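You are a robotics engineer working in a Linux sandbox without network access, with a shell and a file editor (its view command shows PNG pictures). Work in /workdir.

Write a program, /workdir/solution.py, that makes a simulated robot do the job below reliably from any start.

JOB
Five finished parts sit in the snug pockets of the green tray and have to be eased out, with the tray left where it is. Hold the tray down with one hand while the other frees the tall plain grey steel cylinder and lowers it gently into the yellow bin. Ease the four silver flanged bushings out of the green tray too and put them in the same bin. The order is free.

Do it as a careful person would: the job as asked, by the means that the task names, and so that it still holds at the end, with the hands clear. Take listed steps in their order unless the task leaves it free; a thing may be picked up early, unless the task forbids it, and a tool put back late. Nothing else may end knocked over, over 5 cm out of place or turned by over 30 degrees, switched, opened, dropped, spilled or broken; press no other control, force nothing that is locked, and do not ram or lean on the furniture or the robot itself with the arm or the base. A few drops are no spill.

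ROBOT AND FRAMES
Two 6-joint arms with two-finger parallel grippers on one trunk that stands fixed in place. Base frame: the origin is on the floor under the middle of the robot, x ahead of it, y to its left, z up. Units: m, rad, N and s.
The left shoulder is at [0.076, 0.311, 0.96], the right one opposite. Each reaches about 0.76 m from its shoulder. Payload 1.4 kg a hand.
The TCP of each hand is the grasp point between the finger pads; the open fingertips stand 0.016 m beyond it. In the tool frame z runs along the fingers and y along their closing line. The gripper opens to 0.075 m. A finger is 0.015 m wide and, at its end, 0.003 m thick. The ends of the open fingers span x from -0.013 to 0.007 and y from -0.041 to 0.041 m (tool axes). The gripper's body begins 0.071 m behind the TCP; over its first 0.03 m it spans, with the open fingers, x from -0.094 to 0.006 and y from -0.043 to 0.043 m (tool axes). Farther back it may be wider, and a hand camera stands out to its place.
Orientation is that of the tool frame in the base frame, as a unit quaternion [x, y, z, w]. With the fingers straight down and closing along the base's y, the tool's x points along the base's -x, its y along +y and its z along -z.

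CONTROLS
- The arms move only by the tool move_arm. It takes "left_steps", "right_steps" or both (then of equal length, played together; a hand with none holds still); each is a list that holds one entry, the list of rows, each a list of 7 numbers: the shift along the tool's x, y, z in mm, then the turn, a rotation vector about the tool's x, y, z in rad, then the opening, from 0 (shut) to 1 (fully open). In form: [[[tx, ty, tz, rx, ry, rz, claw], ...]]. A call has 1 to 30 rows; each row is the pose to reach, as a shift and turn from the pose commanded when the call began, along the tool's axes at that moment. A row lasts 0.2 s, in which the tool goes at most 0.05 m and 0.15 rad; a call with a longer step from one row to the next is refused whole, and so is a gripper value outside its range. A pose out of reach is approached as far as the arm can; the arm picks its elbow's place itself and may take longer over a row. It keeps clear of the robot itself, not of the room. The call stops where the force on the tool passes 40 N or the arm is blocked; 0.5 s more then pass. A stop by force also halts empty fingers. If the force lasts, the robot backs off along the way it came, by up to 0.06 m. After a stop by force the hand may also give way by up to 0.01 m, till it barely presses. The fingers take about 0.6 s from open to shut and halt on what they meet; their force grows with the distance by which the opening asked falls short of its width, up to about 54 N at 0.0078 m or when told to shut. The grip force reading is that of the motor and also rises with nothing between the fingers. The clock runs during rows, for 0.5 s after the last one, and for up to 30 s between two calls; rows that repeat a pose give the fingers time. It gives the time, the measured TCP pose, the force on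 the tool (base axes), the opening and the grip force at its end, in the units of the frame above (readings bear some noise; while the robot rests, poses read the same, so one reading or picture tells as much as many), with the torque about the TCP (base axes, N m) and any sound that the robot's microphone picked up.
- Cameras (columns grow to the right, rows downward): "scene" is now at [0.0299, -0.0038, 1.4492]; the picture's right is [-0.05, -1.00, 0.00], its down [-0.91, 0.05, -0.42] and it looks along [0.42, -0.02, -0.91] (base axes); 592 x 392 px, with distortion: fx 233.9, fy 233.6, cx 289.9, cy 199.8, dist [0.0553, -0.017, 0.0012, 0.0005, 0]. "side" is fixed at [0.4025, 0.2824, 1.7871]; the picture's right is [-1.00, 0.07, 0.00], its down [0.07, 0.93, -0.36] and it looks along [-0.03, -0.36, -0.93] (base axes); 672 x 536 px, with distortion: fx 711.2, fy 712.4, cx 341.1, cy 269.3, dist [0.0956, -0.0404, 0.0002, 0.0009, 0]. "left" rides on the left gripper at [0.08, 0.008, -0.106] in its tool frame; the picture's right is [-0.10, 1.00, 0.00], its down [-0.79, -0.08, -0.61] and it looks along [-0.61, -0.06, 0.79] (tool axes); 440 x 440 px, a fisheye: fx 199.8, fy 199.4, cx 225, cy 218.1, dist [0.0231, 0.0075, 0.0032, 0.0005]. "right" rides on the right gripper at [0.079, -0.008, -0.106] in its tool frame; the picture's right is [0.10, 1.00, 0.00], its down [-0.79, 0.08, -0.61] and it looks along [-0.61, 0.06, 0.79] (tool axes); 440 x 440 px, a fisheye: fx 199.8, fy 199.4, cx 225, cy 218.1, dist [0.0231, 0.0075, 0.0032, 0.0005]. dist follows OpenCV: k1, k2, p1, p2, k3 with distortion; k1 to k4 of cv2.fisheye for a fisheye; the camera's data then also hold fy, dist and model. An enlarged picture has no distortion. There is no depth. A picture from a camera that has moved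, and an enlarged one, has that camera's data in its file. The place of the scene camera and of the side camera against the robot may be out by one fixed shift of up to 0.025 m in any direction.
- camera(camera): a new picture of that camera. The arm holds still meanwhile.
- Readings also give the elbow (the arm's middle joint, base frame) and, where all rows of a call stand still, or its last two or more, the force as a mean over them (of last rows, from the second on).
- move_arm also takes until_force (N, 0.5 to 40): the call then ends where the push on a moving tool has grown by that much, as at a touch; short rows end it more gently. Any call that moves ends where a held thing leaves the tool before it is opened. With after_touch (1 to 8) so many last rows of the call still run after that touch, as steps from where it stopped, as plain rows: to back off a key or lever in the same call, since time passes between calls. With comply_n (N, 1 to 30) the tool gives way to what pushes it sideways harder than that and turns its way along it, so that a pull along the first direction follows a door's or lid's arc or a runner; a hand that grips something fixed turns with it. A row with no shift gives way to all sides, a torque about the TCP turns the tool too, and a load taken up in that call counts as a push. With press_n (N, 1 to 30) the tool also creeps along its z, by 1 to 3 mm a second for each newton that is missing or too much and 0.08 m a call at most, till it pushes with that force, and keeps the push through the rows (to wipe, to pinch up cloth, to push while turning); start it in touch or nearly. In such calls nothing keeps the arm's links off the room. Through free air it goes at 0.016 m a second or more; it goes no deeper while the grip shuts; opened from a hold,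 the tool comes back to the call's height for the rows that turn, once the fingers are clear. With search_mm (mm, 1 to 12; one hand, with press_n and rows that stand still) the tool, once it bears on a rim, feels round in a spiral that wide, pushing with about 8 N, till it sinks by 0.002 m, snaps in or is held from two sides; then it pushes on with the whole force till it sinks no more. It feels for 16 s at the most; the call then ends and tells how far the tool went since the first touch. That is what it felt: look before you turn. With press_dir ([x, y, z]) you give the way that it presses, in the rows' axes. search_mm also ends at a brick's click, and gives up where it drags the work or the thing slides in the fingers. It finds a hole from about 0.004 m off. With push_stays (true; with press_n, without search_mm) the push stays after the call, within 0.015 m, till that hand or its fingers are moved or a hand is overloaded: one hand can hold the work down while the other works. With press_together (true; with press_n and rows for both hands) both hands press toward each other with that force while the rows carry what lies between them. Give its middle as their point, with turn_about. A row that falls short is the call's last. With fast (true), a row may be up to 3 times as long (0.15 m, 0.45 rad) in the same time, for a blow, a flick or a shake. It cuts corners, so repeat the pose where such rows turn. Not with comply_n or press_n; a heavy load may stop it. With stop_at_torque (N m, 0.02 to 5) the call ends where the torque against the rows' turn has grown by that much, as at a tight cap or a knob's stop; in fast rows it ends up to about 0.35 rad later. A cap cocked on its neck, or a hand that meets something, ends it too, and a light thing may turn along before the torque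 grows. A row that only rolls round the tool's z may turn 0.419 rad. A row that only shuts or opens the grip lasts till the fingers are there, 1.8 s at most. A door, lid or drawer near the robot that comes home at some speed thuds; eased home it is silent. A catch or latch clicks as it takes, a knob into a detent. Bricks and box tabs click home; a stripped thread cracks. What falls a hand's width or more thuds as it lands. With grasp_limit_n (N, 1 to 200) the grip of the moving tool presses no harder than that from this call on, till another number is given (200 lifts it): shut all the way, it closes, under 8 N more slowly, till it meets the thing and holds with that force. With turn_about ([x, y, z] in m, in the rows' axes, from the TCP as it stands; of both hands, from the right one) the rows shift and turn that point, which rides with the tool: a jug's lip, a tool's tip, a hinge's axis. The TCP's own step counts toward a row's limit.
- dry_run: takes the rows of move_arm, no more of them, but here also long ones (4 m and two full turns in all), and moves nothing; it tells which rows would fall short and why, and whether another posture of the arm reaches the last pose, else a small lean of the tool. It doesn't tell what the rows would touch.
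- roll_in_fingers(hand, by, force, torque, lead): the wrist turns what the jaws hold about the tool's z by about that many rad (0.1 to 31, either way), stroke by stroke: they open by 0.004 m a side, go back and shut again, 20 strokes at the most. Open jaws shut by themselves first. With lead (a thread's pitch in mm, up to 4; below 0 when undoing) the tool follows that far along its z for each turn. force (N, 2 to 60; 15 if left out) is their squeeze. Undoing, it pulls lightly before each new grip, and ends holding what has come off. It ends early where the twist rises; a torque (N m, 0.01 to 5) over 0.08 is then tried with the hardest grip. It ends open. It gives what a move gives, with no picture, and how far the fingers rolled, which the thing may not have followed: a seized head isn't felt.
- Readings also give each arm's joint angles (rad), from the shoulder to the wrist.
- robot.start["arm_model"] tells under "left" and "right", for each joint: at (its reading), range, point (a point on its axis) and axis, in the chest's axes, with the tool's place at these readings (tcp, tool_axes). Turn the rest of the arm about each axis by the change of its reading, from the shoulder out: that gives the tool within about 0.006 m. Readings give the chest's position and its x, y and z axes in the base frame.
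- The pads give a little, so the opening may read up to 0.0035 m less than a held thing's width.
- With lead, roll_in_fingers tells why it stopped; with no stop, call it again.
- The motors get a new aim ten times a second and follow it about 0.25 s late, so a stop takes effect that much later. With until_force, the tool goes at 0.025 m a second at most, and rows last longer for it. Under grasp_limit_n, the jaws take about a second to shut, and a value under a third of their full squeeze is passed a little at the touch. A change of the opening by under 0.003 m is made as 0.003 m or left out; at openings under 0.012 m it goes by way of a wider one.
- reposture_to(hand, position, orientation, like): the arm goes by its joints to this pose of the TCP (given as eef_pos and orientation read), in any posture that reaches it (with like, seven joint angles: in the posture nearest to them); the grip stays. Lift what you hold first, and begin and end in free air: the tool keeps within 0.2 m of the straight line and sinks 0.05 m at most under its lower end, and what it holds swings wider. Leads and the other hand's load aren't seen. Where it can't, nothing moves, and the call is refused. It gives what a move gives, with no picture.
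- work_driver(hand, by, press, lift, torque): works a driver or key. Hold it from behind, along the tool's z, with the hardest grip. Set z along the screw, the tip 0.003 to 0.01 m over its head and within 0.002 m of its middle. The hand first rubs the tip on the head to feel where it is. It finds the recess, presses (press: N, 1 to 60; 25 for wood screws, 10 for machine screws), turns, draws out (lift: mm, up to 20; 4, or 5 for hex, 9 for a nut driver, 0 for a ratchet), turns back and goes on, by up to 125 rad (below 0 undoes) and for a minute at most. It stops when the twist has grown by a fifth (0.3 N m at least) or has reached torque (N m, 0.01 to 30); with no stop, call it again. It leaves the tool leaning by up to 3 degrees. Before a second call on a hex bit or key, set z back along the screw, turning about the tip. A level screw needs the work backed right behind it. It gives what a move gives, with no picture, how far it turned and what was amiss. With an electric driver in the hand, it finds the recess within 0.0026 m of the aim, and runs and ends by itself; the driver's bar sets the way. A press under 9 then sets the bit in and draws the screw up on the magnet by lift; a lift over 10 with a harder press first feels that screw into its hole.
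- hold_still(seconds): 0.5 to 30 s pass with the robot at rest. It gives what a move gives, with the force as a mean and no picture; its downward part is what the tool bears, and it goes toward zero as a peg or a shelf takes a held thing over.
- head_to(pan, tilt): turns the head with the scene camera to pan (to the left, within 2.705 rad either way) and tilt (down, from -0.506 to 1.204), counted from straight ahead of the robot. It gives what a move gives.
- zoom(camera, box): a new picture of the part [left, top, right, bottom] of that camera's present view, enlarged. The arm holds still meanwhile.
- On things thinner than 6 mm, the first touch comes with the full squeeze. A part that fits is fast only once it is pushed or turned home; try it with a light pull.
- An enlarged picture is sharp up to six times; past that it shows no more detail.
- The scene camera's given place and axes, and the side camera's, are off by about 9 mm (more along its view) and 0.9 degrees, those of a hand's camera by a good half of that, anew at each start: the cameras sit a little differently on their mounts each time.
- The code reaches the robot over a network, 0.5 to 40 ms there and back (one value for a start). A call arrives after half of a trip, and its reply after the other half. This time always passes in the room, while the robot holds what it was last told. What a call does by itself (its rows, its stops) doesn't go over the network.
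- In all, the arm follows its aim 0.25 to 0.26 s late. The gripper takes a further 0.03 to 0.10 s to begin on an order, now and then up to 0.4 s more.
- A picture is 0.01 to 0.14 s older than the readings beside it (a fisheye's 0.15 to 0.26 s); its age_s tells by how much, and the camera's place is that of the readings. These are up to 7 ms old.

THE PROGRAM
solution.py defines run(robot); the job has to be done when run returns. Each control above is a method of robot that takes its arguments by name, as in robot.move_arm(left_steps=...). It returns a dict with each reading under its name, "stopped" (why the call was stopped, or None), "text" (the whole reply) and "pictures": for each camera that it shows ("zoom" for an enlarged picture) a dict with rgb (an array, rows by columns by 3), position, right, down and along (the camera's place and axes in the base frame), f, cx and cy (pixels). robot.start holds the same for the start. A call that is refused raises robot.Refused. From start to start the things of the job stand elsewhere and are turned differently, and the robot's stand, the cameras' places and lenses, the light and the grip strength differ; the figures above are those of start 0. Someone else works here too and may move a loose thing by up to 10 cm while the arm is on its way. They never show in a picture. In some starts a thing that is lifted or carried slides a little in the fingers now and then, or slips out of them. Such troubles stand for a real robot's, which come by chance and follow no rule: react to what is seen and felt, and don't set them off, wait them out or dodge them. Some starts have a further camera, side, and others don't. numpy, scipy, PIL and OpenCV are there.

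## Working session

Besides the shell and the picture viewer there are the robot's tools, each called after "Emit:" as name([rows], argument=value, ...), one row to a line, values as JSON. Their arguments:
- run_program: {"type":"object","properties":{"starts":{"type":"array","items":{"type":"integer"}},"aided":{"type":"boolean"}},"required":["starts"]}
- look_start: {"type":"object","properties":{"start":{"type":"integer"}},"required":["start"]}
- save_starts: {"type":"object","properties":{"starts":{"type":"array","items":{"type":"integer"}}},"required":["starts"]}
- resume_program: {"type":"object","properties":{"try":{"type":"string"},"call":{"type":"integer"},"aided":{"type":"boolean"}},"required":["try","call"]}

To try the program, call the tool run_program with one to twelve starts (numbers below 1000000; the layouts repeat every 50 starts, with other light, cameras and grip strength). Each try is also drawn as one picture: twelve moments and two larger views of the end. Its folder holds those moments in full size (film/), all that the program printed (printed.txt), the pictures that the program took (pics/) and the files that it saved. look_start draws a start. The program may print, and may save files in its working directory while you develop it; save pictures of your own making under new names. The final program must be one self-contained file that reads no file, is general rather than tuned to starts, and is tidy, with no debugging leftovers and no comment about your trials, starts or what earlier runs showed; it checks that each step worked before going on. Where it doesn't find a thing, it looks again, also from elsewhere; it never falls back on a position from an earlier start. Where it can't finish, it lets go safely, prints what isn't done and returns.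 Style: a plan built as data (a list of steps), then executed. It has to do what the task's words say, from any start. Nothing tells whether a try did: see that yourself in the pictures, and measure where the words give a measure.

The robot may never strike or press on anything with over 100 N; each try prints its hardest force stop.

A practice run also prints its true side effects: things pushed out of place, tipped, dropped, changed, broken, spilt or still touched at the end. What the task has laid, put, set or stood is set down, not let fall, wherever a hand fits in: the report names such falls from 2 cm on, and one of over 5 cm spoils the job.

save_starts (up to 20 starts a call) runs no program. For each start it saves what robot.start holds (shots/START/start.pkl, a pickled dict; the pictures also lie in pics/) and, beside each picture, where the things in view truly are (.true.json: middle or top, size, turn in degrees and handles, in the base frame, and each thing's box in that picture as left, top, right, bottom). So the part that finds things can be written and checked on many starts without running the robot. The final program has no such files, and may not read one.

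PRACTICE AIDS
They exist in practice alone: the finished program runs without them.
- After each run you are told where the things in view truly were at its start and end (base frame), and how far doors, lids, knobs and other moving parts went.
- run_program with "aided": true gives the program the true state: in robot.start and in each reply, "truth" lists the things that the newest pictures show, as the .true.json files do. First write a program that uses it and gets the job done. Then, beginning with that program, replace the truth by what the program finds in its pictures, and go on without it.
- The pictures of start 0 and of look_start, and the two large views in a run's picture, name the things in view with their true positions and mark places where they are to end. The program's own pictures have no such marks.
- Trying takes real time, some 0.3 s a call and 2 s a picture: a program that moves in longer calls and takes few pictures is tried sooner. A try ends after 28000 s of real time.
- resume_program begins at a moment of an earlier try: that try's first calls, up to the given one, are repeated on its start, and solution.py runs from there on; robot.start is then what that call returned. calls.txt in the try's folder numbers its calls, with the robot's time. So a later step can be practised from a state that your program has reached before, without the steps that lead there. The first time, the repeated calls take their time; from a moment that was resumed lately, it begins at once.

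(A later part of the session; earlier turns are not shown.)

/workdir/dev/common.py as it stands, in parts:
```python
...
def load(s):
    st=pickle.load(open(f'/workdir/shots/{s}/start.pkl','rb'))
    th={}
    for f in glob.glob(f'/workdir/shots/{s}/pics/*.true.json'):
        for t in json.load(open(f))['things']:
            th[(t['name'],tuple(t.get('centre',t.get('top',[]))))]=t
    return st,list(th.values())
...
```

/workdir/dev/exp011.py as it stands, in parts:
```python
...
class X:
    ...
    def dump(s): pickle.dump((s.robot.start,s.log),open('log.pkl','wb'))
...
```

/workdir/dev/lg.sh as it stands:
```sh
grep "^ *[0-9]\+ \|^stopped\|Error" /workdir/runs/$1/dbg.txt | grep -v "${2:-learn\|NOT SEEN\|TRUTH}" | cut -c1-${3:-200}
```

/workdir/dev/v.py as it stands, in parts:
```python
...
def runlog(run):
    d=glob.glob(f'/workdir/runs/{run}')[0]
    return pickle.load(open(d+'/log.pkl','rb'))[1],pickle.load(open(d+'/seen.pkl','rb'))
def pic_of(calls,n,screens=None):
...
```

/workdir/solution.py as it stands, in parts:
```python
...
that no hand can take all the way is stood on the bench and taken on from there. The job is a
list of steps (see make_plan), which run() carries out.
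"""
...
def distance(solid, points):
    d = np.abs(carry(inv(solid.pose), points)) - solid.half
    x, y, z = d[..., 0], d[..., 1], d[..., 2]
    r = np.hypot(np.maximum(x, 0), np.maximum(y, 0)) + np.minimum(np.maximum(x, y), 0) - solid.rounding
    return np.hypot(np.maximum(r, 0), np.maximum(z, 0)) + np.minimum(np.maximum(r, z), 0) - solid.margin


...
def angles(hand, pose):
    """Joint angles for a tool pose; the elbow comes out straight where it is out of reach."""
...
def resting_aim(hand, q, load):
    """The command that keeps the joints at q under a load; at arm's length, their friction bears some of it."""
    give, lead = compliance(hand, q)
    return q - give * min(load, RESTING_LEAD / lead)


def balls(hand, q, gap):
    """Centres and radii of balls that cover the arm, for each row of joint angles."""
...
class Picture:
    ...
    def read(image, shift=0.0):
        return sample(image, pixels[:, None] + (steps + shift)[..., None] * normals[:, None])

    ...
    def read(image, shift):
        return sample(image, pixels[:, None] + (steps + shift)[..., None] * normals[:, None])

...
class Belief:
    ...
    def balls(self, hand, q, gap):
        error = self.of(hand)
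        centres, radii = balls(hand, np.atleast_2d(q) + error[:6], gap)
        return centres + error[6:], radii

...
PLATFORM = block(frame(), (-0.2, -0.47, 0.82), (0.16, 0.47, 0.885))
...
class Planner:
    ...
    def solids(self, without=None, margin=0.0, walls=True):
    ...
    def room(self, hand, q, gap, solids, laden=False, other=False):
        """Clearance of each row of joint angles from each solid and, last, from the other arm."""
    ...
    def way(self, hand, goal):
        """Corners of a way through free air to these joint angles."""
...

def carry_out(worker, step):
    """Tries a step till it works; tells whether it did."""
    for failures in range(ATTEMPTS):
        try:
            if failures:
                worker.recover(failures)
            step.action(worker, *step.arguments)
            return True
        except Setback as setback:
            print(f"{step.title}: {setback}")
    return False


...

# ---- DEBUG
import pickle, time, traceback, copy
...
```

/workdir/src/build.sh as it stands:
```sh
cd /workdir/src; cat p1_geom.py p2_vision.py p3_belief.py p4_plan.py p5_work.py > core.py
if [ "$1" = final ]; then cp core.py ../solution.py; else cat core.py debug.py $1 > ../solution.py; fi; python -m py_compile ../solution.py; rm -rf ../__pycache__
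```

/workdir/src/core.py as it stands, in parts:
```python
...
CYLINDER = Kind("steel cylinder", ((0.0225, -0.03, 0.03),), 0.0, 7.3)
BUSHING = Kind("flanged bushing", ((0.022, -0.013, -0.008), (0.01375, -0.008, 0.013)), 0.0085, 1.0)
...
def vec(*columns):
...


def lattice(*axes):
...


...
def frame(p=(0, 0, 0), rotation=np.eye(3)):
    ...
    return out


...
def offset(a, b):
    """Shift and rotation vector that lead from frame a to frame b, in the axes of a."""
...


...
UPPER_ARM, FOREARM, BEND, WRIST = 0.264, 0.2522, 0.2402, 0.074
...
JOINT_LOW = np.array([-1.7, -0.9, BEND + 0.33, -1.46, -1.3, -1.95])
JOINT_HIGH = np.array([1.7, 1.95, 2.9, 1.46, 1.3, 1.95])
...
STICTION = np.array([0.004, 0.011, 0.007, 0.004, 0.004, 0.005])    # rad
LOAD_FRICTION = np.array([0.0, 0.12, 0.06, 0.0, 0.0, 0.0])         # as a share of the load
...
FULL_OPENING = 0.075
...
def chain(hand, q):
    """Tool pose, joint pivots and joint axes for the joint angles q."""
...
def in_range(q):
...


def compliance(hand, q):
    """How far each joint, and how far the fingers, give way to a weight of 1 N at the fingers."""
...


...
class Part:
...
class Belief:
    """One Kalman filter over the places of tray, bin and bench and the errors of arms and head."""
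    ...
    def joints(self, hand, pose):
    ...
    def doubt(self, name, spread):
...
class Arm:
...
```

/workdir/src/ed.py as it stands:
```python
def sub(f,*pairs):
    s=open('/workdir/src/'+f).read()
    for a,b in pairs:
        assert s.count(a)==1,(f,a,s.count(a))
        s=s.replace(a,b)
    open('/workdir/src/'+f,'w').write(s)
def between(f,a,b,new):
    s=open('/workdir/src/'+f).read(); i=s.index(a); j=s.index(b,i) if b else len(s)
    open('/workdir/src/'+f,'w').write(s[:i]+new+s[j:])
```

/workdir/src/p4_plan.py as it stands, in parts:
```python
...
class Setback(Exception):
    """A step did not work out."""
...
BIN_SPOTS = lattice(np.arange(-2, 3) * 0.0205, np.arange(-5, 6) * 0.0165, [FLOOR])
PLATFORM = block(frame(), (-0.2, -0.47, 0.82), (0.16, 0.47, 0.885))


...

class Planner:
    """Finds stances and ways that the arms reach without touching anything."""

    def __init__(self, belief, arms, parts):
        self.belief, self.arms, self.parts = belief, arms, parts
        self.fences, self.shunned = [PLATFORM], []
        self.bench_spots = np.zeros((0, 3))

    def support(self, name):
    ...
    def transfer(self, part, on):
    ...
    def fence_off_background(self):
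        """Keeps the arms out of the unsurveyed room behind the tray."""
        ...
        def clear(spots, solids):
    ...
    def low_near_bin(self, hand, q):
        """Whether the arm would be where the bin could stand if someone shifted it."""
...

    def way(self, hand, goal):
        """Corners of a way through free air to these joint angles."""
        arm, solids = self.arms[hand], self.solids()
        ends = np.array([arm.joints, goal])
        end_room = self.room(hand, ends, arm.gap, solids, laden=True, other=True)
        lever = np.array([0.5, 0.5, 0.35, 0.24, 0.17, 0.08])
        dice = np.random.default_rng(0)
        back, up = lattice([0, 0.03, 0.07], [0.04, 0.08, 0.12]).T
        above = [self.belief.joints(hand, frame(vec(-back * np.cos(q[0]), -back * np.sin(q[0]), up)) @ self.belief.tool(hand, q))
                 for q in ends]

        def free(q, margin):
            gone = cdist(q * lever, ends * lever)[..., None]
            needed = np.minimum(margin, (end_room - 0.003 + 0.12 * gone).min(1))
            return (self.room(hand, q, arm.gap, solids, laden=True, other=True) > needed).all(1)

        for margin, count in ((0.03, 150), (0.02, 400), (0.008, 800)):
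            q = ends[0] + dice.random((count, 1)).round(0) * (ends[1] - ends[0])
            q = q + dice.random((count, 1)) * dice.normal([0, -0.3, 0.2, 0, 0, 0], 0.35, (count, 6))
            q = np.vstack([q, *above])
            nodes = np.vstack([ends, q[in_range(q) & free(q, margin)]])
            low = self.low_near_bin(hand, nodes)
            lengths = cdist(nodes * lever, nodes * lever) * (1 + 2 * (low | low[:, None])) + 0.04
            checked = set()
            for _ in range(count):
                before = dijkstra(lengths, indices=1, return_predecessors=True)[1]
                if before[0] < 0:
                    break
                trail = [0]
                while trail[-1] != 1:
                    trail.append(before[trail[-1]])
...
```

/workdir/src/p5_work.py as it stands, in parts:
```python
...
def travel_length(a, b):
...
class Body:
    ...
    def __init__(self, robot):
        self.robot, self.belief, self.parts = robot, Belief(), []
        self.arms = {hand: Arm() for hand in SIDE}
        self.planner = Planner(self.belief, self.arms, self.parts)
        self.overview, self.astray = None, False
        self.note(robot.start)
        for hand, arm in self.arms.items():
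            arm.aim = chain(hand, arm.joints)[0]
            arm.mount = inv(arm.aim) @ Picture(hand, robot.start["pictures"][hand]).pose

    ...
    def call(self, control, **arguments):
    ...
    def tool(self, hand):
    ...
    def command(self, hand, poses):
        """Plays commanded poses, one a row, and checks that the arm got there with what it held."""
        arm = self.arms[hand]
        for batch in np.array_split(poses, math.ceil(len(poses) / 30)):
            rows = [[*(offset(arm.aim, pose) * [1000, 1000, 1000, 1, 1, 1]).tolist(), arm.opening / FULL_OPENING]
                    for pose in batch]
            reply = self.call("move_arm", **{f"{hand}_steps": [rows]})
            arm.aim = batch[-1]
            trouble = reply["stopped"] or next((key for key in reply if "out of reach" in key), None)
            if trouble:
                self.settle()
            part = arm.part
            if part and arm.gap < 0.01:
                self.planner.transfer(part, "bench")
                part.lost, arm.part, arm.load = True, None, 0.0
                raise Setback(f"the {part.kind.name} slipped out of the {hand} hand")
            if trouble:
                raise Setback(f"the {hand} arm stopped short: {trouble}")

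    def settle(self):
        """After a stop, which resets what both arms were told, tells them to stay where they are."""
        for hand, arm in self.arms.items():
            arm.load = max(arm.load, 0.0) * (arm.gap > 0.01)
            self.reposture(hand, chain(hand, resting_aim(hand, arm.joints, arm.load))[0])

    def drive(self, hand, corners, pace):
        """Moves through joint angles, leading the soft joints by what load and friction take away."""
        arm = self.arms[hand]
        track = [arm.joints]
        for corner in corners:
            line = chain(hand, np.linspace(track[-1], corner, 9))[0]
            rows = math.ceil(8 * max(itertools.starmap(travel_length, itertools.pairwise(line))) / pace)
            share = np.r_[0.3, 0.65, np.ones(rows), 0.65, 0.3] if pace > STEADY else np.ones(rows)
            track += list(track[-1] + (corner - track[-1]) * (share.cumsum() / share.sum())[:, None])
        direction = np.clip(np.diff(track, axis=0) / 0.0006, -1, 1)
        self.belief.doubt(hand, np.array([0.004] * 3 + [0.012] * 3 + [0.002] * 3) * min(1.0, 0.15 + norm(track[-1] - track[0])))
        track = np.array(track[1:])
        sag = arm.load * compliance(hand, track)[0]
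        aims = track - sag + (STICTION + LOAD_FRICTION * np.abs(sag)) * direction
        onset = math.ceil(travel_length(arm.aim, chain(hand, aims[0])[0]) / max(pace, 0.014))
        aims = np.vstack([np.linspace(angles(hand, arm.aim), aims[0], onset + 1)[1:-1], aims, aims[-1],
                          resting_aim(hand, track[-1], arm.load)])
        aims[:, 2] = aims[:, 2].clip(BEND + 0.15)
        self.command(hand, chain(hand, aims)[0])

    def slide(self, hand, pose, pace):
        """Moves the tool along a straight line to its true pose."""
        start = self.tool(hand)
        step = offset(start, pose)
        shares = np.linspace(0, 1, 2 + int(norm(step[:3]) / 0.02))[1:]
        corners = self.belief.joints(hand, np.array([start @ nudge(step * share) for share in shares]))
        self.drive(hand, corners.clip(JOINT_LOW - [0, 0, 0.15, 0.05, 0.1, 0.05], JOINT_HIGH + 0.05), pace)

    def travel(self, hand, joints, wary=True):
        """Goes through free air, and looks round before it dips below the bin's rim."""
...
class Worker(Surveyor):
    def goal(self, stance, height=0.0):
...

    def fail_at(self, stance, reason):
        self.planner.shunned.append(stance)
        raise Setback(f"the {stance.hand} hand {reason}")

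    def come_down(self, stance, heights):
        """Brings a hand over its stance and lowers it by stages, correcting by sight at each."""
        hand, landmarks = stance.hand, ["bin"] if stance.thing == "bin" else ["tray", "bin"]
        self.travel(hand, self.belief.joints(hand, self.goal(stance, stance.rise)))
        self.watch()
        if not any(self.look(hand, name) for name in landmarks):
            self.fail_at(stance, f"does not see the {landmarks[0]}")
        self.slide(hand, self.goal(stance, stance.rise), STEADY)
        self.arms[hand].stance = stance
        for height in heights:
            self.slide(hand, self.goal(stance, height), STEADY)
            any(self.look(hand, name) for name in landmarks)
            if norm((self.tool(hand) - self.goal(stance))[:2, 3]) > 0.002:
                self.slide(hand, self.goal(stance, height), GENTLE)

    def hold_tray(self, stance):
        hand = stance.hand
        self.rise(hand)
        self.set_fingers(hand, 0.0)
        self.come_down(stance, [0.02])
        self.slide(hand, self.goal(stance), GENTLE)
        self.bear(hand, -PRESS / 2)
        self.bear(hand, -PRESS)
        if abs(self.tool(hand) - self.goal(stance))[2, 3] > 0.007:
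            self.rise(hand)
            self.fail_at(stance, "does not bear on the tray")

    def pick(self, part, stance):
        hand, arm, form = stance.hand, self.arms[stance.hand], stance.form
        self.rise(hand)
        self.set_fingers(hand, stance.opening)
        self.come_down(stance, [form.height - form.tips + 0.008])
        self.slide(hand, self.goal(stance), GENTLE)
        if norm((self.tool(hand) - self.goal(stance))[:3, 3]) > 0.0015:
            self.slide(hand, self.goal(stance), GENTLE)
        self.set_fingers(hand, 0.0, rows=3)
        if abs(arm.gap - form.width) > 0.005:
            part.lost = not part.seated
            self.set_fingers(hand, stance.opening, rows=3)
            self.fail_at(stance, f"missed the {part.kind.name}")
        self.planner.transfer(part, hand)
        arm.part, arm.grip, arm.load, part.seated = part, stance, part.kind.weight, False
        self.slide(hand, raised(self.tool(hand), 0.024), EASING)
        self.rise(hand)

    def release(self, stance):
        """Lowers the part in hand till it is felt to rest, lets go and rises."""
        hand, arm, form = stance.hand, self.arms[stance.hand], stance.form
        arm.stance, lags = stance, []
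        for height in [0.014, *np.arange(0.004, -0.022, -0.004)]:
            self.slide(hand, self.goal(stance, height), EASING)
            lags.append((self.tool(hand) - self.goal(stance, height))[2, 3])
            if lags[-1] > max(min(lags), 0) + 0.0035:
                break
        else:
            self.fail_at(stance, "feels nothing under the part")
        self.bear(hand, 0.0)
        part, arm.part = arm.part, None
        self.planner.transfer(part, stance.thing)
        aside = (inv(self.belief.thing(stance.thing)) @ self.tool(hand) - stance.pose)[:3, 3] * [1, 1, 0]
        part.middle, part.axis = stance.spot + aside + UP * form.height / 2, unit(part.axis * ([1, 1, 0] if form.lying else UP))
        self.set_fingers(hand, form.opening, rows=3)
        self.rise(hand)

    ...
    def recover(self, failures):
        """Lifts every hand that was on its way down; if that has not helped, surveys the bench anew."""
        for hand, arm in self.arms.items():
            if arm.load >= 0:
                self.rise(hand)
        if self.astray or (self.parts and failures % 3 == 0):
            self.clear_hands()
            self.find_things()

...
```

Emit:
run_program(starts=[10,12,23,34], aided=true)

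```text
start 10: the program ran to its end; ended at 265 s after 138 calls; force stops 0; side effects: flanged bushing was let fall 5 cm into its place; picture: runs/024_start10/film.png
truly, at the start (base frame, m): pocket tray middle [0.57, 0.245, 0.723], turned -90.0 degrees; steel blank middle [0.545, 0.169, 0.749], turned -90.0 degrees; parts bin middle [0.491, -0.125, 0.777], turned 23.0 degrees; flanged bushing middle [0.545, 0.27, 0.732], turned -90.0 degrees; flanged bushing middle [0.595, 0.27, 0.732], turned -90.0 degrees; flanged bushing middle [0.595, 0.22, 0.732], turned -90.0 degrees; flanged bushing middle [0.595, 0.321, 0.732], turned -90.0 degrees; bench scale tare button middle [0.689, -0.315, 0.734], slid to -0.0 (shut 0.0, open 0.002); bench scale middle [0.775, -0.26, 0.724], turned -90.0 degrees
truly, at the end (base frame, m): pocket tray middle [0.57, 0.245, 0.723], turned -90.0 degrees; steel blank middle [0.491, -0.058, 0.749], turned -18.0 degrees; parts bin middle [0.491, -0.125, 0.777], turned 23.0 degrees; flanged bushing middle [0.545, 0.27, 0.732], turned -90.0 degrees; flanged bushing middle [0.596, 0.27, 0.732], turned -90.0 degrees; flanged bushing middle [0.503, 0.083, 0.733], turned 159.0 degrees; flanged bushing middle [0.596, 0.32, 0.732], turned -90.0 degrees; marker pen middle [0.85, 0.105, 0.724], turned -82.0 degrees; hex key middle [0.91, 0.085, 0.717], turned -102.0 degrees
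truly, parts that move: bench scale tare button slides from 0 (shut) to 2 (open) mm: -0 at the start, -0 to -0 on the way, -0 at the end; gauge lifting lever turns from 0 (shut) to 60 (open) degrees: 0 at the start, 0 to 0 on the way, 0 at the end; gauge power button slides from 0 (shut) to 3 (open) mm: -0 at the start, -0 to -0 on the way, -0 at the end; gauge plunger slides from 0 (shut) to 21 (open) mm: -0 at the start, -0 to -0 on the way, -0 at the end
put part 1 of 5 into the bin: the right arm stopped short: stopped in row 22 (right hand): the arm was blocked; the commanded pose is now the measured one
put part 2 of 5 into the bin: the flanged bushing slipped out of the right hand
^^^^^^^^^^^^^^
  File "solution.py", line 1506, in deliver
    self.locate(part)
    ~~~~~~~~~~~^^^^^^
  File "solution.py", line 1390, in locate
    raise RuntimeError("locate")
RuntimeError: locate

start 12: the program ran to its end; ended at 266 s after 93 calls; force stops 0; side effects: none; picture: runs/024_start12/film.png
truly, at the start (base frame, m): pocket tray middle [0.302, 0.363, 0.723], turned -45.0 degrees; steel blank middle [0.338, 0.291, 0.749], turned -45.0 degrees; parts bin middle [0.506, 0.064, 0.777], turned -45.0 degrees; flanged bushing middle [0.266, 0.363, 0.732], turned -45.0 degrees; flanged bushing middle [0.302, 0.398, 0.732], turned -45.0 degrees; flanged bushing middle [0.338, 0.363, 0.732], turned -45.0 degrees; flanged bushing middle [0.266, 0.434, 0.732], turned -45.0 degrees; reject tray middle [0.158, 0.7, 0.735], turned -45.0 degrees; marker pen middle [0.599, 0.462, 0.724], turned -37.0 degrees
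truly, at the end (base frame, m): pocket tray middle [0.301, 0.361, 0.723], turned -45.0 degrees; steel blank middle [0.337, 0.29, 0.749], turned -45.0 degrees; parts bin middle [0.506, 0.064, 0.777], turned -45.0 degrees; flanged bushing middle [0.266, 0.361, 0.732], turned -45.0 degrees; flanged bushing middle [0.301, 0.397, 0.732], turned -45.0 degrees; flanged bushing middle [0.337, 0.361, 0.732], turned -45.0 degrees; flanged bushing middle [0.266, 0.432, 0.732], turned -45.0 degrees; reject tray middle [0.158, 0.7, 0.735], turned -45.0 degrees
truly, parts that move: bench scale tare button slides from 0 (shut) to 2 (open) mm: -0 at the start, -0 to -0 on the way, -0 at the end; gauge lifting lever turns from 0 (shut) to 60 (open) degrees: 0 at the start, 0 to 0 on the way, 0 at the end
put part 1 of 5 into the bin: the left arm finds no free way
put part 1 of 5 into the bin: the left arm finds no free way
put part 1 of 5 into the bin: the left arm finds no free way
put part 1 of 5 into the bin: the left arm finds no free way
put part 1 of 5 into the bin: the left arm finds no free way
put part 1 of 5 into the bin: the left arm finds no free way
put part 1 of 5 into the bin: the left arm finds no free way
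put part 1 of 5 into the bin: the left arm finds no free way
Not done: put part 1 of 5 into the bin; put part 2 of 5 into the bin; put part 3 of 5 into the bin; put part 4 of 5 into the bin; put part 5 of 5 into the bin; take the hands clear
A steel cylinder is not in the bin.
A flanged bushing is not in the bin.
A flanged bushing is not in the bin.
A flanged bushing is not in the bin.
A flanged bushing is not in the bin.

start 23: the program ran to its end; ended at 580 s after 276 calls; force stops 0; side effects: none; picture: runs/024_start23/film.png
truly, at the start (base frame, m): pocket tray middle [0.52, 0.206, 0.723], turned -90.0 degrees; steel blank middle [0.495, 0.13, 0.749], turned -90.0 degrees; parts bin middle [0.477, -0.003, 0.777], turned -97.0 degrees; flanged bushing middle [0.495, 0.231, 0.732], turned -90.0 degrees; flanged bushing middle [0.545, 0.231, 0.732], turned -90.0 degrees; flanged bushing middle [0.545, 0.181, 0.732], turned -90.0 degrees; flanged bushing middle [0.545, 0.282, 0.732], turned -90.0 degrees; bench scale tare button middle [0.639, -0.315, 0.734], slid to -0.0 (shut 0.0, open 0.002); bench scale middle [0.725, -0.26, 0.724], turned -90.0 degrees
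truly, at the end (base frame, m): pocket tray middle [0.516, 0.203, 0.723], turned -90.0 degrees; steel blank middle [0.399, 0.006, 0.749], turned -153.0 degrees; parts bin middle [0.477, -0.003, 0.777], turned -97.0 degrees; flanged bushing middle [0.467, 0.02, 0.732], turned -132.0 degrees; flanged bushing middle [0.528, 0.028, 0.732], turned -138.0 degrees; flanged bushing middle [0.54, -0.033, 0.732], turned -152.0 degrees; flanged bushing middle [0.496, -0.027, 0.732], turned -51.0 degrees
truly, parts that move: bench scale tare button slides from 0 (shut) to 2 (open) mm: -0 at the start, -0 to -0 on the way, -0 at the end; gauge lifting lever turns from 0 (shut) to 60 (open) degrees: 0 at the start, 0 to 0 on the way, 0 at the end; gauge power button slides from 0 (shut) to 3 (open) mm: -0 at the start, -0 to -0 on the way, -0 at the end; gauge plunger slides from 0 (shut) to 21 (open) mm: -0 at the start, -0 to -0 on the way, -0 at the end
put part 1 of 5 into the bin: the right arm finds no free way
put part 1 of 5 into the bin: the right arm finds no free way
put part 1 of 5 into the bin: the right arm finds no free way
put part 5 of 5 into the bin: the tray has been moved
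All five parts are in the bin.

start 34: the program ran to its end; ended at 213 s after 137 calls; force stops 0; side effects: none; picture: runs/024_start34/film.png
truly, at the start (base frame, m): pocket tray middle [0.252, 0.413, 0.723], turned -45.0 degrees; steel blank middle [0.287, 0.342, 0.749], turned -45.0 degrees; parts bin middle [0.487, 0.066, 0.777], turned -158.0 degrees; flanged bushing middle [0.216, 0.413, 0.732], turned -45.0 degrees; flanged bushing middle [0.252, 0.449, 0.732], turned -45.0 degrees; flanged bushing middle [0.287, 0.413, 0.732], turned -45.0 degrees; flanged bushing middle [0.216, 0.484, 0.732], turned -45.0 degrees; marker pen middle [0.549, 0.512, 0.724], turned -37.0 degrees
truly, at the end (base frame, m): pocket tray middle [0.252, 0.413, 0.723], turned -45.0 degrees; steel blank middle [0.287, 0.342, 0.749], turned -45.0 degrees; parts bin middle [0.487, 0.066, 0.777], turned -158.0 degrees; flanged bushing middle [0.216, 0.413, 0.732], turned -45.0 degrees; flanged bushing middle [0.252, 0.449, 0.732], turned -45.0 degrees; flanged bushing middle [0.287, 0.413, 0.732], turned -45.0 degrees; flanged bushing middle [0.216, 0.484, 0.732], turned -45.0 degrees; reject tray middle [0.108, 0.75, 0.735], turned -45.0 degrees
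truly, parts that move: bench scale tare button slides from 0 (shut) to 2 (open) mm: -0 at the start, -0 to -0 on the way, -0 at the end
put part 1 of 5 into the bin: the left arm stopped short: left hand out of reach, approached as far as the arm can
put part 1 of 5 into the bin: the left arm stopped short: left hand out of reach, approached as far as the arm can
put part 1 of 5 into the bin: the left arm stopped short: left hand out of reach, approached as far as the arm can
put part 1 of 5 into the bin: the left arm stopped short: left hand out of reach, approached as far as the arm can
put part 1 of 5 into the bin: the left arm stopped short: left hand out of reach, approached as far as the arm can
put part 1 of 5 into the bin: the left arm stopped short: left hand out of reach, approached as far as the arm can
put part 1 of 5 into the bin: the left arm stopped short: left hand out of reach, approached as far as the arm can
put part 1 of 5 into the bin: the left arm stopped short: left hand out of reach, approached as far as the arm can
Not done: put part 1 of 5 into the bin; put part 2 of 5 into the bin; put part 3 of 5 into the bin; put part 4 of 5 into the bin; put part 5 of 5 into the bin; take the hands clear
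A steel cylinder is not in the bin.
A flanged bushing is not in the bin.
A flanged bushing is not in the bin.
A flanged bushing is not in the bin.
A flanged bushing is not in the bin.
```

```bash
cd /workdir/dev; bash lg.sh 024_start10 "learn\|NOT SEEN\|travel" 210 | sed -n '5,200p' | cut -c1-230 | awk 'NR>8'
```

```text
 47   slide right z 86.9 err [0.2 0.1 3.7] defl [ 1.  7.  0. -6. -4.  3.] F [-3.2, -3.3, 0.4] gap 0.06
 49   slide right z 48.9 err [0.4 0.2 0.6] defl [ 1.  3. -5.  6. -3.  0.] F [-7.7, -9.0, 2.3] gap 0.06
 51   slide right z 73.2 err [-1.8 -1.7 -7.4] defl [  0. -58. -35. -94. -28.   2.] F [9.8, 12.3, -8.1] gap 0.0442
 52   slide right z 113.9 err [-1.1 -2.7 -9.2] defl [   3.  -62.  -32. -102.  -31.   -1.] F [-7.0, -8.0, -7.3] gap 0.0442
 54 !! t: 103.9
stopped in row 22 (right hand): the arm was blocked; the commanded pose is now the measured one
 56 SETBACK the right arm stopped short: stopped in row 22 (right hand): the arm was blocked; the commanded pose is now the measured one
 57   slide left z 80.2 err [-1.3  0.1 -2.7] defl [-1. -5. -1. -1.  2. -2.] F [-6.1, -0.3, 0.6] gap 0.0
 61    TRUTH ('ste', (0.482, -0.057, 0.891), None, 1)
 61    TRUTH ('fla', (0.596, 0.27, 0.732), None, 0)
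 61    TRUTH ('fla', (0.596, 0.22, 0.732), None, 0)
 61    TRUTH ('fla', (0.596, 0.321, 0.732), None, 0)
 62   slide right z 193.9 err [ 1.8 -0.9 -0.2] defl [  0. -40. -33. -60.  75.  -6.] F [0.4, 0.6, -7.7] gap 0.044
 63   slide right z 128.9 err [ 1.9 -1.1 -0.4] defl [  1. -44. -25. -70.  71.   4.] F [-4.6, -0.8, -6.7] gap 0.044
 64    TRUTH ('ste', (0.489, -0.058, 0.829), None, 0)
 65   slide right z 128.9 err [ 1.9 -1.3 -0.6] defl [  2. -45. -25. -69.  70.   1.] F [-5.5, -0.9, -5.5] gap 0.044
 66   slide right z 76.9 err [ 0.7 -0.1 -0.8] defl [ -1. -42. -29. -63.  73.   0.] F [-0.7, -1.5, -6.9] gap 0.044
 67    TRUTH ('ste', (0.489, -0.058, 0.777), None, 0)
 68   slide right z 62.9 err [ 1.  -0.3 -0.3] defl [ -1. -42. -26. -65.  71.  -3.] F [-2.2, 0.2, -8.8] gap 0.044
 69   slide right z 52.9 err [1.6 0.2 1. ] defl [ -1. -39. -27. -62.  71.  -1.] F [-1.0, -0.3, -7.3] gap 0.044
 70   slide right z 48.9 err [ 2.4 -0.2  1.9] defl [  0. -38. -24. -66.  71.  -3.] F [4.3, 0.5, -9.6] gap 0.044
 71   slide right z 44.9 err [ 3.4 -0.2  3.6] defl [  1. -35. -25. -62.  70.  -0.] F [-2.5, 0.2, -6.4] gap 0.044
 74   slide right z 193.9 err [-0.5  0.5 -3.5] defl [-1. -6. -3.  5. -0.  1.] F [3.2, 0.7, 0.1] gap 0.06
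 74 PUT steel cylinder right bin [20.5 66.   4. ] tilt 55 lean 0 cost 6.8 margin 3.5 believed [22.1 64.3 34. ]
 75 ROUTE flanged bushing tray | right tray [ 75.8 -25.2   4. ] tilt 52 side -45 cost 6.2 | left tray [25.2 25.2  4. ] tilt 30 side 0 cost 2.1 | left bench [514.7  93.8   0. ] tilt 30 side 0 cost 8.0 3.6s
 80    TRUTH ('ste', (0.491, -0.058, 0.749), None, 0)
 81   slide right z 81.9 err [0.8 0.5 4.3] defl [ 1.  9. -3.  1. -2.  3.] F [-0.6, -1.5, -1.1] gap 0.0
 82   slide right z 41.9 err [0.4 0.4 1.7] defl [ 0.  3. -2.  4.  1. -3.] F [1.8, 1.2, 0.3] gap 0.0
 84   slide right z 21.9 err [0.6 0.8 3.8] defl [-0.  6.  0. -1.  3. -1.] F [-2.1, -0.9, 0.6] gap 0.0
 90    TRUTH ('fla', (0.595, 0.219, 0.732), None, 0)
 90    TRUTH ('fla', (0.596, 0.32, 0.732), None, 0)
 91   slide left z 97.4 err [0.3 1.1 2.4] defl [-2.  2.  5. -7.  2. -2.] F [-6.4, 0.0, -1.8] gap 0.037
 92   slide left z 55.4 err [0.1 0.8 1.8] defl [-2.  4. -0. -3.  2. -1.] F [-0.2, -0.9, 0.3] gap 0.037
 94   slide left z 32.4 err [-0.3  0.5  0.1] defl [-1. -3.  7. -8. -0.  3.] F [-8.6, 0.7, 0.5] gap 0.037
 96   slide left z 56.8 err [-3.7  2.6 -7.2] defl [ -4. -17.  -9.  -6.  -3.  -2.] F [-7.5, -0.1, -1.6] gap 0.027
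 97   slide left z 97.4 err [-3.1  0.9 -6. ] defl [ -0. -13. -12.  -3.  -5.   0.] F [-8.2, -0.1, -2.2] gap 0.027
 99   slide right z 81.9 err [ 0.2 -2.3 -5. ] defl [  1.  -6. -11.  14.   8.   8.] F [2.3, 3.1, -1.4] gap 0.0
106    TRUTH ('fla', (0.504, 0.103, 0.791), None, 1)
107   slide left z 93.4 err [-2.5  2.  -4.2] defl [ -1. -11.  -8.  -6.  -8.  -1.] F [-3.8, 1.2, -2.3] gap 0.027
108   slide left z 56.4 err [-2.3  1.1 -0.9] defl [ -1.  -7.  -2. -14.  -3.   1.] F [-0.7, 0.5, -1.7] gap 0.027
109    TRUTH ('fla', (0.502, 0.101, 0.755), None, 1)
110   slide left z 56.4 err [-2.   0.9 -0.8] defl [-0. -4. -9. -6. -3. -6.] F [5.3, -1.4, -1.9] gap 0.027
111   slide left z 42.4 err [-3.3  1.1 -1. ] defl [  1.  -2. -12.  -7.  -5.   3.] F [-2.8, 0.6, -1.1] gap 0.027
112   slide left z 32.4 err [ 0.1  1.8 -0.1] defl [-3. -5. -4. -5. -4. -4.] F [5.4, -1.6, -2.2] gap 0.027
113   slide left z 28.4 err [-0.9  0.7  0.7] defl [-0. -1. -8. -3. -4. -1.] F [1.1, 0.5, -1.6] gap 0.027
114   slide left z 24.4 err [0.2 0.5 3.9] defl [ -1.   3.  -3. -12.  -4.  -1.] F [-3.5, 1.0, 0.6] gap 0.027
117   slide left z 93.4 err [-1.   1.3 -2.5] defl [-2. -3. -5.  3.  1. -0.] F [-6.3, 1.6, -0.9] gap 0.037
117 PUT flanged bushing left bench [514.7  93.8   0. ] tilt 30 lean 0 cost 8.0 margin 12.1 believed [514.7  94.5  13. ]
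118 ROUTE flanged bushing bench | right bench [514.7  94.5   0. ] tilt 30 side 0 cost 0.9 | right bin [0. 0. 4.] tilt 30 side 0 cost 1.4 3.6s
127    TRUTH ('fla', (0.505, 0.101, 0.728), None, 0)
128   slide right z 93.4 err [1.5 1.1 1. ] defl [-0. -1.  4.  4.  1.  2.] F [3.4, 2.6, -0.3] gap 0.0747
129   slide right z 51.4 err [1.1 0.3 2.3] defl [ 1.  4. -1.  2. -1.  0.] F [1.9, 1.5, 1.5] gap 0.0747
131   slide right z 28.4 err [-0.4  0.7  3.1] defl [-1.  7. -1. -4.  0. -1.] F [1.2, 0.4, 0.2] gap 0.0747
132   slide right z 28.4 err [-0.   0.4  2.4] defl [-1.  4.  1. -4.  2. -1.] F [-0.8, -0.1, 1.1] gap 0.0747
134   slide right z 54.4 err [-1.2 -1.2 -8. ] defl [  0. -20.  -8.  -1.  -1.  -1.] F [7.6, 7.4, -3.3] gap 0.0267
135 !! t: 262.7
stopped in row 8 (right hand): the held thing left the tool; the commanded pose is now the measured one
137 SETBACK the flanged bushing slipped out of the right hand
138   slide right z 93.4 err [-0.5 -0.7 -3.6] defl [ 0. -4. -5.  5.  0.  0.] F [6.5, 7.0, -0.3] gap 0.0
138 Traceback (most recent call last):
    raise RuntimeError("locate")
RuntimeError: locate
```

```bash
cd /workdir/dev; bash lg.sh 024_start34 "learn\|NOT SEEN\|TRUTH" 330 | sed -n '6,16p'; echo;  bash lg.sh 024_start12 "learn\|NOT SEEN\|TRUTH" 250 | sed -n '7,18p'; echo; bash lg.sh 024_start23 "learn\|NOT SEEN\|slide\|travel" 250 | tail -n +8 | grep -v "'fla'\|'ste'"
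```

```text
 24  travel right t 40.1 err [-0.1  0.8  0.4] gap 0.075
 27  travel right t 49.2 err [0.3 0.5 0.6] gap 0.075
 28 ROUTE steel cylinder tray | left tray [ 25.2 -25.2   4. ] tilt 15 side -15 cost 6.9 | right tray [ 75.8 -25.2   4. ] tilt 55 side 0 cost 9.6 | right bin [-20.5 -82.5   4. ] tilt 55 side 0 cost 5.1 4.4s
 30  travel left t 60.6 err [-2.  -0.3 -1.3] gap 0.0
 33   slide left z 79.5 err [-0.6 -0.4 -0.6] defl [-1.  1. -5.  6.  2. -1.] F [-0.6, 0.1, 0.3] gap 0.0
 34   slide left z 39.5 err [-1.3 -0.8 -0.1] defl [ -1.  -4.   4. -11.   0.  -4.] F [1.4, 2.1, -2.4] gap 0.0
 36   slide left z 19.5 err [-2.5 -2.9 -0.8] defl [-0. -4. -3. -5.  3.  1.] F [0.5, -0.3, -1.1] gap 0.0
 38 !! [('stopped', None), ('t', 68.2), ('left hand out of reach, approached as far as the arm can', "row 1 (row 1: the arm would meet the robot's body; short by 0.006 m and 0.035 rad)"), ("left joints allow a turn about the tool's z of", [0.0, -0.698])]
 40 SETBACK the left arm stopped short: left hand out of reach, approached as far as the arm can
 41   slide left z 79.5 err [0.2 0.  0.6] defl [ 1.  4. -0. -1.  0.  1.] F [1.7, -0.9, -0.2] gap 0.0
 42 ROUTE steel cylinder tray | left tray [ 25.2 -25.2   4. ] tilt 15 side -15 cost 6.9 | right tray [ 75.8 -25.2   4. ] tilt 55 side 0 cost 9.6 | right bin [-20.5 -82.5   4. ] tilt 55 side 0 cost 5.1 4.8s

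 27  travel right t 53.4 err [ 0.5  2.2 -1.5] gap 0.0749
 28 ROUTE steel cylinder tray | right tray [ 25.2 -25.2   4. ] tilt 52 side -35 cost 10.1 | left tray [ 75.8 -25.2   4. ] tilt -20 side 0 cost 0.6 | left bin [ 0. 66.  4.] tilt -20 side 0 cost 2.6 4.6s
 33  travel right t 72.7 err [0.6 0.3 1.3] gap 0.0
 36   slide right z 83.9 err [ 0.7 -1.4 -4.8] defl [ 3. -8.  0.  1. -4. -1.] F [-0.8, -2.3, 0.4] gap 0.0
 37   slide right z 43.9 err [ 0.8 -1.   1.7] defl [ 1.  6. -5. -2.  2. -0.] F [0.9, 1.5, -0.8] gap 0.0
 39   slide right z 43.9 err [ 0.3 -1.4  0.9] defl [ 1.  5. -3. -8.  2. -1.] F [-0.9, -5.2, 0.9] gap 0.0
 40   slide right z 23.9 err [0.2 0.6 3. ] defl [-0.  6. -2. -1.  2. -1.] F [2.4, 6.9, -3.1] gap 0.0
 43 SETBACK the left arm finds no free way
 44 ROUTE steel cylinder tray | right tray [ 25.2 -25.2   4. ] tilt 52 side -35 cost 7.6 | left tray [ 75.8 -25.2   4. ] tilt -20 side 0 cost 0.6 | left bin [ 0. 66.  4.] tilt -20 side 0 cost 2.6 4.0s
 44 SETBACK the left arm finds no free way
 45 ROUTE steel cylinder tray | right tray [ 25.2 -25.2   4. ] tilt 52 side -35 cost 7.6 | left tray [ 75.8 -25.2   4. ] tilt -20 side 0 cost 0.6 | left bin [ 0. 66.  4.] tilt -20 side 0 cost 2.6 4.2s
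 45 SETBACK the left arm finds no free way

 35 ROUTE steel cylinder tray | right tray [75.8 25.2  4. ] tilt 65 side -40 cost 10.1 | left tray [-75.8  25.2   4. ] tilt 10 side 0 cost 0.7 | left bin [  0.  -82.5   4. ] tilt 10 side 0 cost 2.5 4.3s
 64 SETBACK the right arm finds no free way
 65 SETBACK the right arm finds no free way
 66 SETBACK the right arm finds no free way
 72    TRUTH ('poc', (0.52, 0.205, 0.723), -90.0, 0)
 90 PUT steel cylinder left bin [  0.  -82.5   4. ] tilt 10 lean 0 cost 2.5 margin 10.0 believed [  0.8 -80.1  34. ]
 91 ROUTE flanged bushing tray | left tray [75.8 25.2  4. ] tilt 25 side -19 cost 2.8 | right tray [-25.2 -25.2   4. ] tilt 55 side 0 cost 3.9 | right bin [20.5 66.   4. ] tilt 55 side 0 cost 3.1 4.9s
111    TRUTH ('poc', (0.519, 0.205, 0.723), -90.0, 0)
134 PUT flanged bushing right bin [20.5 66.   4. ] tilt 55 lean 0 cost 3.0 margin 2.4 believed [19.2 65.2 17. ]
135 ROUTE flanged bushing tray | left tray [75.8 25.2  4. ] tilt 25 side -24 cost 4.1 | right tray [25.2 25.2  4. ] tilt 55 side 0 cost 3.6 | right bin [-20.5 -16.5   4. ] tilt 55 side 10 cost 3.6 4.4s
152    TRUTH ('poc', (0.519, 0.205, 0.723), -89.0, 0)
164    TRUTH ('poc', (0.518, 0.205, 0.723), -89.0, 0)
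178 PUT flanged bushing right bin [-20.5 -16.5   4. ] tilt 55 lean 18 cost 3.6 margin 1.6 believed [-21.9 -16.   17. ]
179 ROUTE flanged bushing tray | right tray [-75.8  25.2   4. ] tilt 52 side 0 cost 5.9 | left tray [ 25.2 -25.2   4. ] tilt 20 side 0 cost 1.8 | left bin [-41.   49.5   4. ] tilt 20 side 10 cost 1.9 2.4s
197    TRUTH ('poc', (0.517, 0.205, 0.723), -90.0, 0)
212    TRUTH ('poc', (0.517, 0.204, 0.723), -90.0, 0)
225 PUT flanged bushing left bin [-41.   49.5   4. ] tilt 20 lean 14 cost 1.9 margin 5.5 believed [-39.7  49.7  17. ]
226 ROUTE flanged bushing tray | right tray [-75.8  25.2   4. ] tilt 45 side 0 cost 4.2 | left tray [ 75.8 -25.2   4. ] tilt 20 side 0 cost 1.6 | left bin [20.5 16.5  4. ] tilt 20 side -10 cost 1.3 1.8s
257 SETBACK the tray has been moved
261    TRUTH ('poc', (0.516, 0.203, 0.723), -90.0, 0)
274 PUT flanged bushing left bin [20.5 16.5  4. ] tilt 20 lean 10 cost 1.3 margin 9.8 believed [21.9 18.9 17. ]
```

```bash
cd /workdir/dev; cat > replay.py <<'E'
import pickle,sys,os,numpy as np,types
class End(BaseException): pass
def replay(run,stop):
    """re-runs the run's own program on its recorded replies; gives namespace and worker (state cached)"""
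    d=f'/workdir/runs/{run}'; st,calls=pickle.load(open(d+'/log.pkl','rb'))
    m=types.ModuleType('sol'); sys.modules['sol']=m; G=m.__dict__
    exec(open(d+'/solution.py').read().split('# ---- DEBUG')[0],G)
    class R:
        start=st; n=0
        class Refused(Exception): pass
        def __getattr__(s,name):
            def f(**k):
                if R.n>=stop: raise End
                c=calls[R.n]; R.n+=1; assert c[0]==name,(R.n,c[0],name); return c[3]
            return f
    w=G['Worker'](R()); way=G['Planner'].way
    def spy(s,h,g):
        G['LAST']=(h,g)
        if R.n>=stop: raise End
        return way(s,h,g)
    G['Planner'].way=spy
    try:
        for step in G['make_plan'](): G['carry_out'](w,step)
    except End: pass
    G['Planner'].way=way
    return G,w
E
cat > t9.py <<'E'
from replay import *
np.set_printoptions(precision=3,suppress=True,linewidth=200)
G,w=replay(sys.argv[1],int(sys.argv[2])); globals().update({k:v for k,v in G.items() if k[:2]!='__'})
P=w.planner;h,g=LAST; a=w.arms[h]
print(h,a.joints,g,a.gap)
r=P.room(h,np.array([a.joints,g]),a.gap,P.solids(),True,True); print(r.min(1),r.argmin(1),r[:,[0,1,2,-1]])
if len(sys.argv)>3:
    for q in (a.joints,angles(h,a.aim),resting_aim(h,a.joints,-6)):
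        c,rr=balls(h,q[None],0); d=distance(PLATFORM,c[0])-rr; print(q,d.min(),d.argmin(),c[0][d.argmin()])
else:
    r=P.room(h,np.linspace(a.joints,g,11),a.gap,P.solids(),True,True); print(r.min(1),r.argmin(1))
    pickle.dump((w.belief.state,{k:(x.joints,x.gap,x.mount,x.part and (x.part.kind.name,x.part.middle)) for k,x in w.arms.items()},[(p.kind.name,p.on,p.middle,p.axis) for p in w.parts],h,g),open(f'/tmp/way_{sys.argv[1]}.pkl','wb'))
E
export OMP_NUM_THREADS=1 OPENBLAS_NUM_THREADS=1; (python t9.py 024_start34 37 1 >o1.txt 2>&1;  python t9.py 024_start12 43 >>o1.txt 2>&1 ) & python t9.py 024_start23 64 > o2.txt 2>&1; wait; cat o1.txt o2.txt
```

```text
left [ 0.737  0.352  2.685 -0.055 -0.241 -0.555] [ 0.737  0.061  2.623  0.282 -0.263 -0.556] 0.0
[0.002 0.012] [0 1] [[0.002 0.003 0.041 0.524]
 [0.063 0.012 0.038 0.506]]
[ 0.737  0.352  2.685 -0.055 -0.241 -0.555] 0.009938392246430963 39 [0.185 0.32  0.844]
[ 0.736  0.358  2.687 -0.05  -0.229 -0.553] 0.008075917014343972 39 [0.183 0.319 0.843]
[ 0.737  0.365  2.691 -0.054 -0.203 -0.548] 0.005403398532506279 39 [0.18  0.319 0.84 ]
left [ 0.838 -0.053  1.716  1.474  0.     0.039] [ 0.062  0.652  1.706  1.116 -0.098 -0.257] 0.06
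[0.016 0.02 ] [ 2 27] [[0.276 0.106 0.016 0.127]
 [0.098 0.087 0.072 0.02 ]]
[ 0.016 -0.002 -0.017 -0.028 -0.035 -0.038 -0.036 -0.023  0.008  0.038  0.02 ] [ 2  2  2  2  2  2  2  2  2 27 27]
right [ 1.07   1.379  0.777 -0.082 -0.4   -0.614] [-0.843 -0.049  1.714  1.476  0.    -0.043] 0.0
[0.029 0.104] [1 1] [[0.062 0.029 0.216 0.047]
 [0.274 0.104 0.726 0.445]]
[ 0.029 -0.041 -0.044  0.038  0.076  0.084  0.092  0.098  0.102  0.104  0.104] [ 1 26 26 26  1  1  1  1  1  1  1]
```

```bash
cd /workdir/src; cat > /tmp/e.py <<'E'
from ed import *
between('p4_plan.py','    def way(self',None,'''    def way(self, hand, goal):
        """Corners of a short way through free air to these joint angles."""
        def free(q):
            needed = np.minimum(margin, (end_room - 0.003 + 0.12 * cdist(q * LEVER, ends * LEVER)[..., None]).min(1))
            return (self.room(hand, q, arm.gap, solids, laden=True, other=True) > needed).all(1)

        arm, solids, dice = self.arms[hand], self.solids(), np.random.default_rng(len(self.shunned))
        ends = np.array([arm.joints, goal])
        end_room = self.room(hand, ends, arm.gap, solids, laden=True, other=True)
        back, up = lattice([0, 0.03, 0.07], [0.04, 0.08, 0.12]).T
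        above = [self.belief.joints(hand, frame(vec(-back * np.cos(q[0]), -back * np.sin(q[0]), up)) @ self.belief.tool(hand, q))
                 for q in ends]
        for margin in (0.03, 0.02, 0.008):
            if trail := explore(ends, free, dice):
                along = np.vstack([stretch(a, b) for a, b in itertools.pairwise(trail)])
                q = np.vstack([along[::8], dice.choice(along, 60) + dice.normal(0, 0.15, (60, 6)), *above])
                nodes = np.vstack([ends, *trail[1:-1], q[in_range(q) & free(q)]])
                low = self.low_near_bin(hand, nodes)
                return shortest(nodes, cdist(nodes * LEVER, nodes * LEVER) * (1 + 2 * (low | low[:, None])) + 0.04, free)
        raise Setback(f"the {hand} arm finds no free way")


''')
sub('p4_plan.py',('''class Planner:''','''def stretch(a, b):
    return np.linspace(a, b, 2 + int(norm((b - a) * LEVER) / 0.01))


def explore(ends, free, dice):
    """Some free trail of joint angles between two ends, by growing a random tree from each; or None."""
    def grow(tree, target):
        trail = tree[norm(([known[-1] for known in tree] - target) * LEVER, axis=1).argmin()]
        line = stretch(trail[-1], target)
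        while len(line) > 1 and not (clear := free(stretch(line[0], line[-1]))).all():
            line = line[:max(1, min(clear.argmin(), len(line)) - 1)]
        tree.append(trail + [line[-1]])
        return np.array_equal(line[-1], target)

    trees = [[[end]] for end in ends]
    for attempt in range(500):
        target = ends[dice.integers(2)] + dice.random() * dice.normal([0, -0.3, 0.2, 0, 0, 0], 0.5) * (attempt > 0)
        first, second = trees if attempt % 2 else trees[::-1]
        grow(first, target.clip(JOINT_LOW, JOINT_HIGH))
        if grow(second, first[-1][-1]):
            return trees[0][-1] + trees[1][-1][-2::-1]
    return None


def shortest(nodes, lengths, free):
    """The corners of the shortest free way from the first node to the second."""
    @functools.cache
    def passable(a, b):
        return free(stretch(nodes[a], nodes[b])).all()

    while (onward := dijkstra(lengths, indices=1, return_predecessors=True)[1])[0] >= 0:
        trail = [0]
        while trail[-1] != 1:
            trail.append(onward[trail[-1]])
        blocked = [(a, b) for a, b in itertools.pairwise(trail) if not passable(a, b)]
        if not blocked:
            return nodes[trail[1:]]
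        for a, b in blocked:
            lengths[a, b] = lengths[b, a] = 0
    raise Setback("every way is blocked")


class Planner:'''),
('(0.16, 0.47, 0.885))\n','(0.16, 0.47, 0.885), margin=0.008)\nLEVER = np.array([0.5, 0.5, 0.35, 0.24, 0.17, 0.08])   # m that the hand goes for a radian of each joint\n'))
between('p5_work.py','''        direction = np.clip(np.diff(track''','    def slide(','''        self.belief.doubt(hand, np.array([0.004] * 3 + [0.012] * 3 + [0.002] * 3) * min(1.0, 0.15 + norm(track[-1] - track[0])))
        track, direction = np.array(track[1:]), np.clip(np.diff(track, axis=0) / 0.0006, -1, 1)
        sag = arm.load * compliance(hand, track)[0]
        aims = track - sag + (STICTION + LOAD_FRICTION * np.abs(sag)) * direction
        for rows in np.array_split(range(len(track)), math.ceil(len(track) / 21)):
            onset = min(8, math.ceil(travel_length(arm.aim, chain(hand, aims[rows[0]])[0]) / max(pace, 0.014)))
            q = np.vstack([np.linspace(angles(hand, arm.aim), aims[rows[0]], onset + 1)[1:-1], aims[rows], aims[rows[-1]],
                           resting_aim(hand, track[rows[-1]], arm.load)])
            q[:, 2] = q[:, 2].clip(BEND + 0.15)
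            self.command(hand, chain(hand, q)[0])

''')
between('p5_work.py','''        for batch in np.array_split(poses''','    def settle(','''        rows = [[*(offset(arm.aim, pose) * [1000, 1000, 1000, 1, 1, 1]).tolist(), arm.opening / FULL_OPENING] for pose in poses]
        reply = self.call("move_arm", **{f"{hand}_steps": [rows]})
        arm.aim, part = poses[-1], arm.part
        trouble = reply["stopped"] or next((key for key in reply if "out of reach" in key), None)
        if trouble:
            self.settle()
        if part and arm.gap < 0.01:
            self.planner.transfer(part, "bench")
            part.lost, arm.part, arm.load, self.attempted = True, None, 0.0, None
            raise Setback(f"the {part.kind.name} slipped out of the {hand} hand")
        if trouble:
            raise Setback(f"the {hand} arm stopped short: {trouble}")

''')
between('p5_work.py','    def fail_at','    def come_down','')
sub('p5_work.py',('self.overview, self.astray = None, False','self.overview, self.attempted, self.astray = None, None, False'),
('''        self.travel(hand, self.belief.joints(hand, self.goal(stance, stance.rise)))
''','''        self.attempted = stance
        self.travel(hand, self.belief.joints(hand, self.goal(stance, stance.rise)))
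'''),
('self.fail_at(stance, f"does not see the {landmarks[0]}")','raise Setback(f"the {hand} hand does not see the {landmarks[0]}")'),
('self.fail_at(stance, "does not bear on the tray")','raise Setback(f"the {hand} hand does not bear on the tray")'),
('self.fail_at(stance, f"missed the {part.kind.name}")','raise Setback(f"the {hand} hand missed the {part.kind.name}")'),
('self.fail_at(stance, "feels nothing under the part")','raise Setback(f"the {hand} hand feels nothing under the part")'),
('''        """Lifts every hand that was on its way down; if that has not helped, surveys the bench anew."""
''','''        """Lifts every hand that was on its way down; if that has not helped, surveys the bench anew."""
        self.planner.shunned += [self.attempted] if self.attempted and not (self.belief.moved or self.astray) else []
        self.attempted = None
'''))
sub('p4_plan.py',('self.fences, self.shunned = [PLATFORM], []','self.fences, self.shunned, self.dice = [PLATFORM], [], np.random.default_rng(0)'),('np.random.default_rng(len(self.shunned))','self.dice'))
E
PYTHONPATH=. python /tmp/e.py; bash build.sh; cd ../dev; cat > t9.py <<'E'
from v import *
np.set_printoptions(precision=2)
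for f in glob.glob('/tmp/way_*.pkl'):
    state,A,PP,h,g=pickle.load(open(f,'rb')); B=Belief(); B.state=state
    parts=[Part(CYLINDER if n[0]=='s' else BUSHING,on,m,a) for n,on,m,a in PP]
    arms={k:Arm(joints=v[0],gap=v[1],mount=v[2],part=next((p for p in parts if p.on==k),None)) for k,v in A.items()}
    P=Planner(B,arms,parts); P.fence_off_background()
    for i in range(3):
        t0=time.time(); w=P.way(h,g); tr=np.vstack([stretch(a,b) for a,b in itertools.pairwise([arms[h].joints,*w])])
        print(f,'%.1fs'%(time.time()-t0),len(w),len(tr),P.room(h,tr,arms[h].gap,P.solids(),True,True).min())
    print(w)
E
python t9.py; grep -n "^25[2-8] " ../runs/024_start23/dbg.txt | cut -c1-200
```

```text
276:252   slide right z 78.1 err [-0.7 -2.2 -5.1] defl [  1. -13.  10. -11.   3.  -3.] F [2.7, 3.4, -1.3] gap 0.0
277:254  travel right t 538.6 err [-0.1 -0.5 -0.2] gap 0.0
278:256  travel left t 546.5 err [0.4 0.7 0.1] gap 0.0268
279:257    learn scene tray False 130 0.96 news [-2.   0.2 -4.3] left [-2.   0.2 -4.3] thing [0. 0. 0.]
280:257    learn scene tray False 130 0.96 news [-2.   0.2 -4.3] left [-2.   0.2 -4.3] thing [0. 0. 0.]
281:257    learn scene tray True 130 0.96 news [-2.6  4.2 -4.3] left [-2.6  3.3 -4.2] thing [0.7 0.3 0. ]
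282:257    learn scene bin True 135 0.96 news [ 1.1 -4.2 -5.5] left [ 1.  -4.2 -5.4] thing [ 0.  0. -0.]
283:257 SETBACK the tray has been moved
284:258    learn scene tray True 128 0.94 news [-2.   1.7 -2.3] left [-1.9  1.7 -2.3] thing [-0. -0.  0.]
285:258    learn scene bin True 134 0.96 news [ 0.9 -4.1 -5.4] left [ 0.9 -4.  -5.3] thing [ 0.  0. -0.]Traceback (most recent call last):
  File "/workdir/dev/t9.py", line 9, in <module>
    t0=time.time(); w=P.way(h,g); tr=np.vstack([stretch(a,b) for a,b in itertools.pairwise([arms[h].joints,*w])])
                      ~~~~~^^^^^
  File "<string>", line 1125, in way
v.Setback: the right arm finds no free way
```

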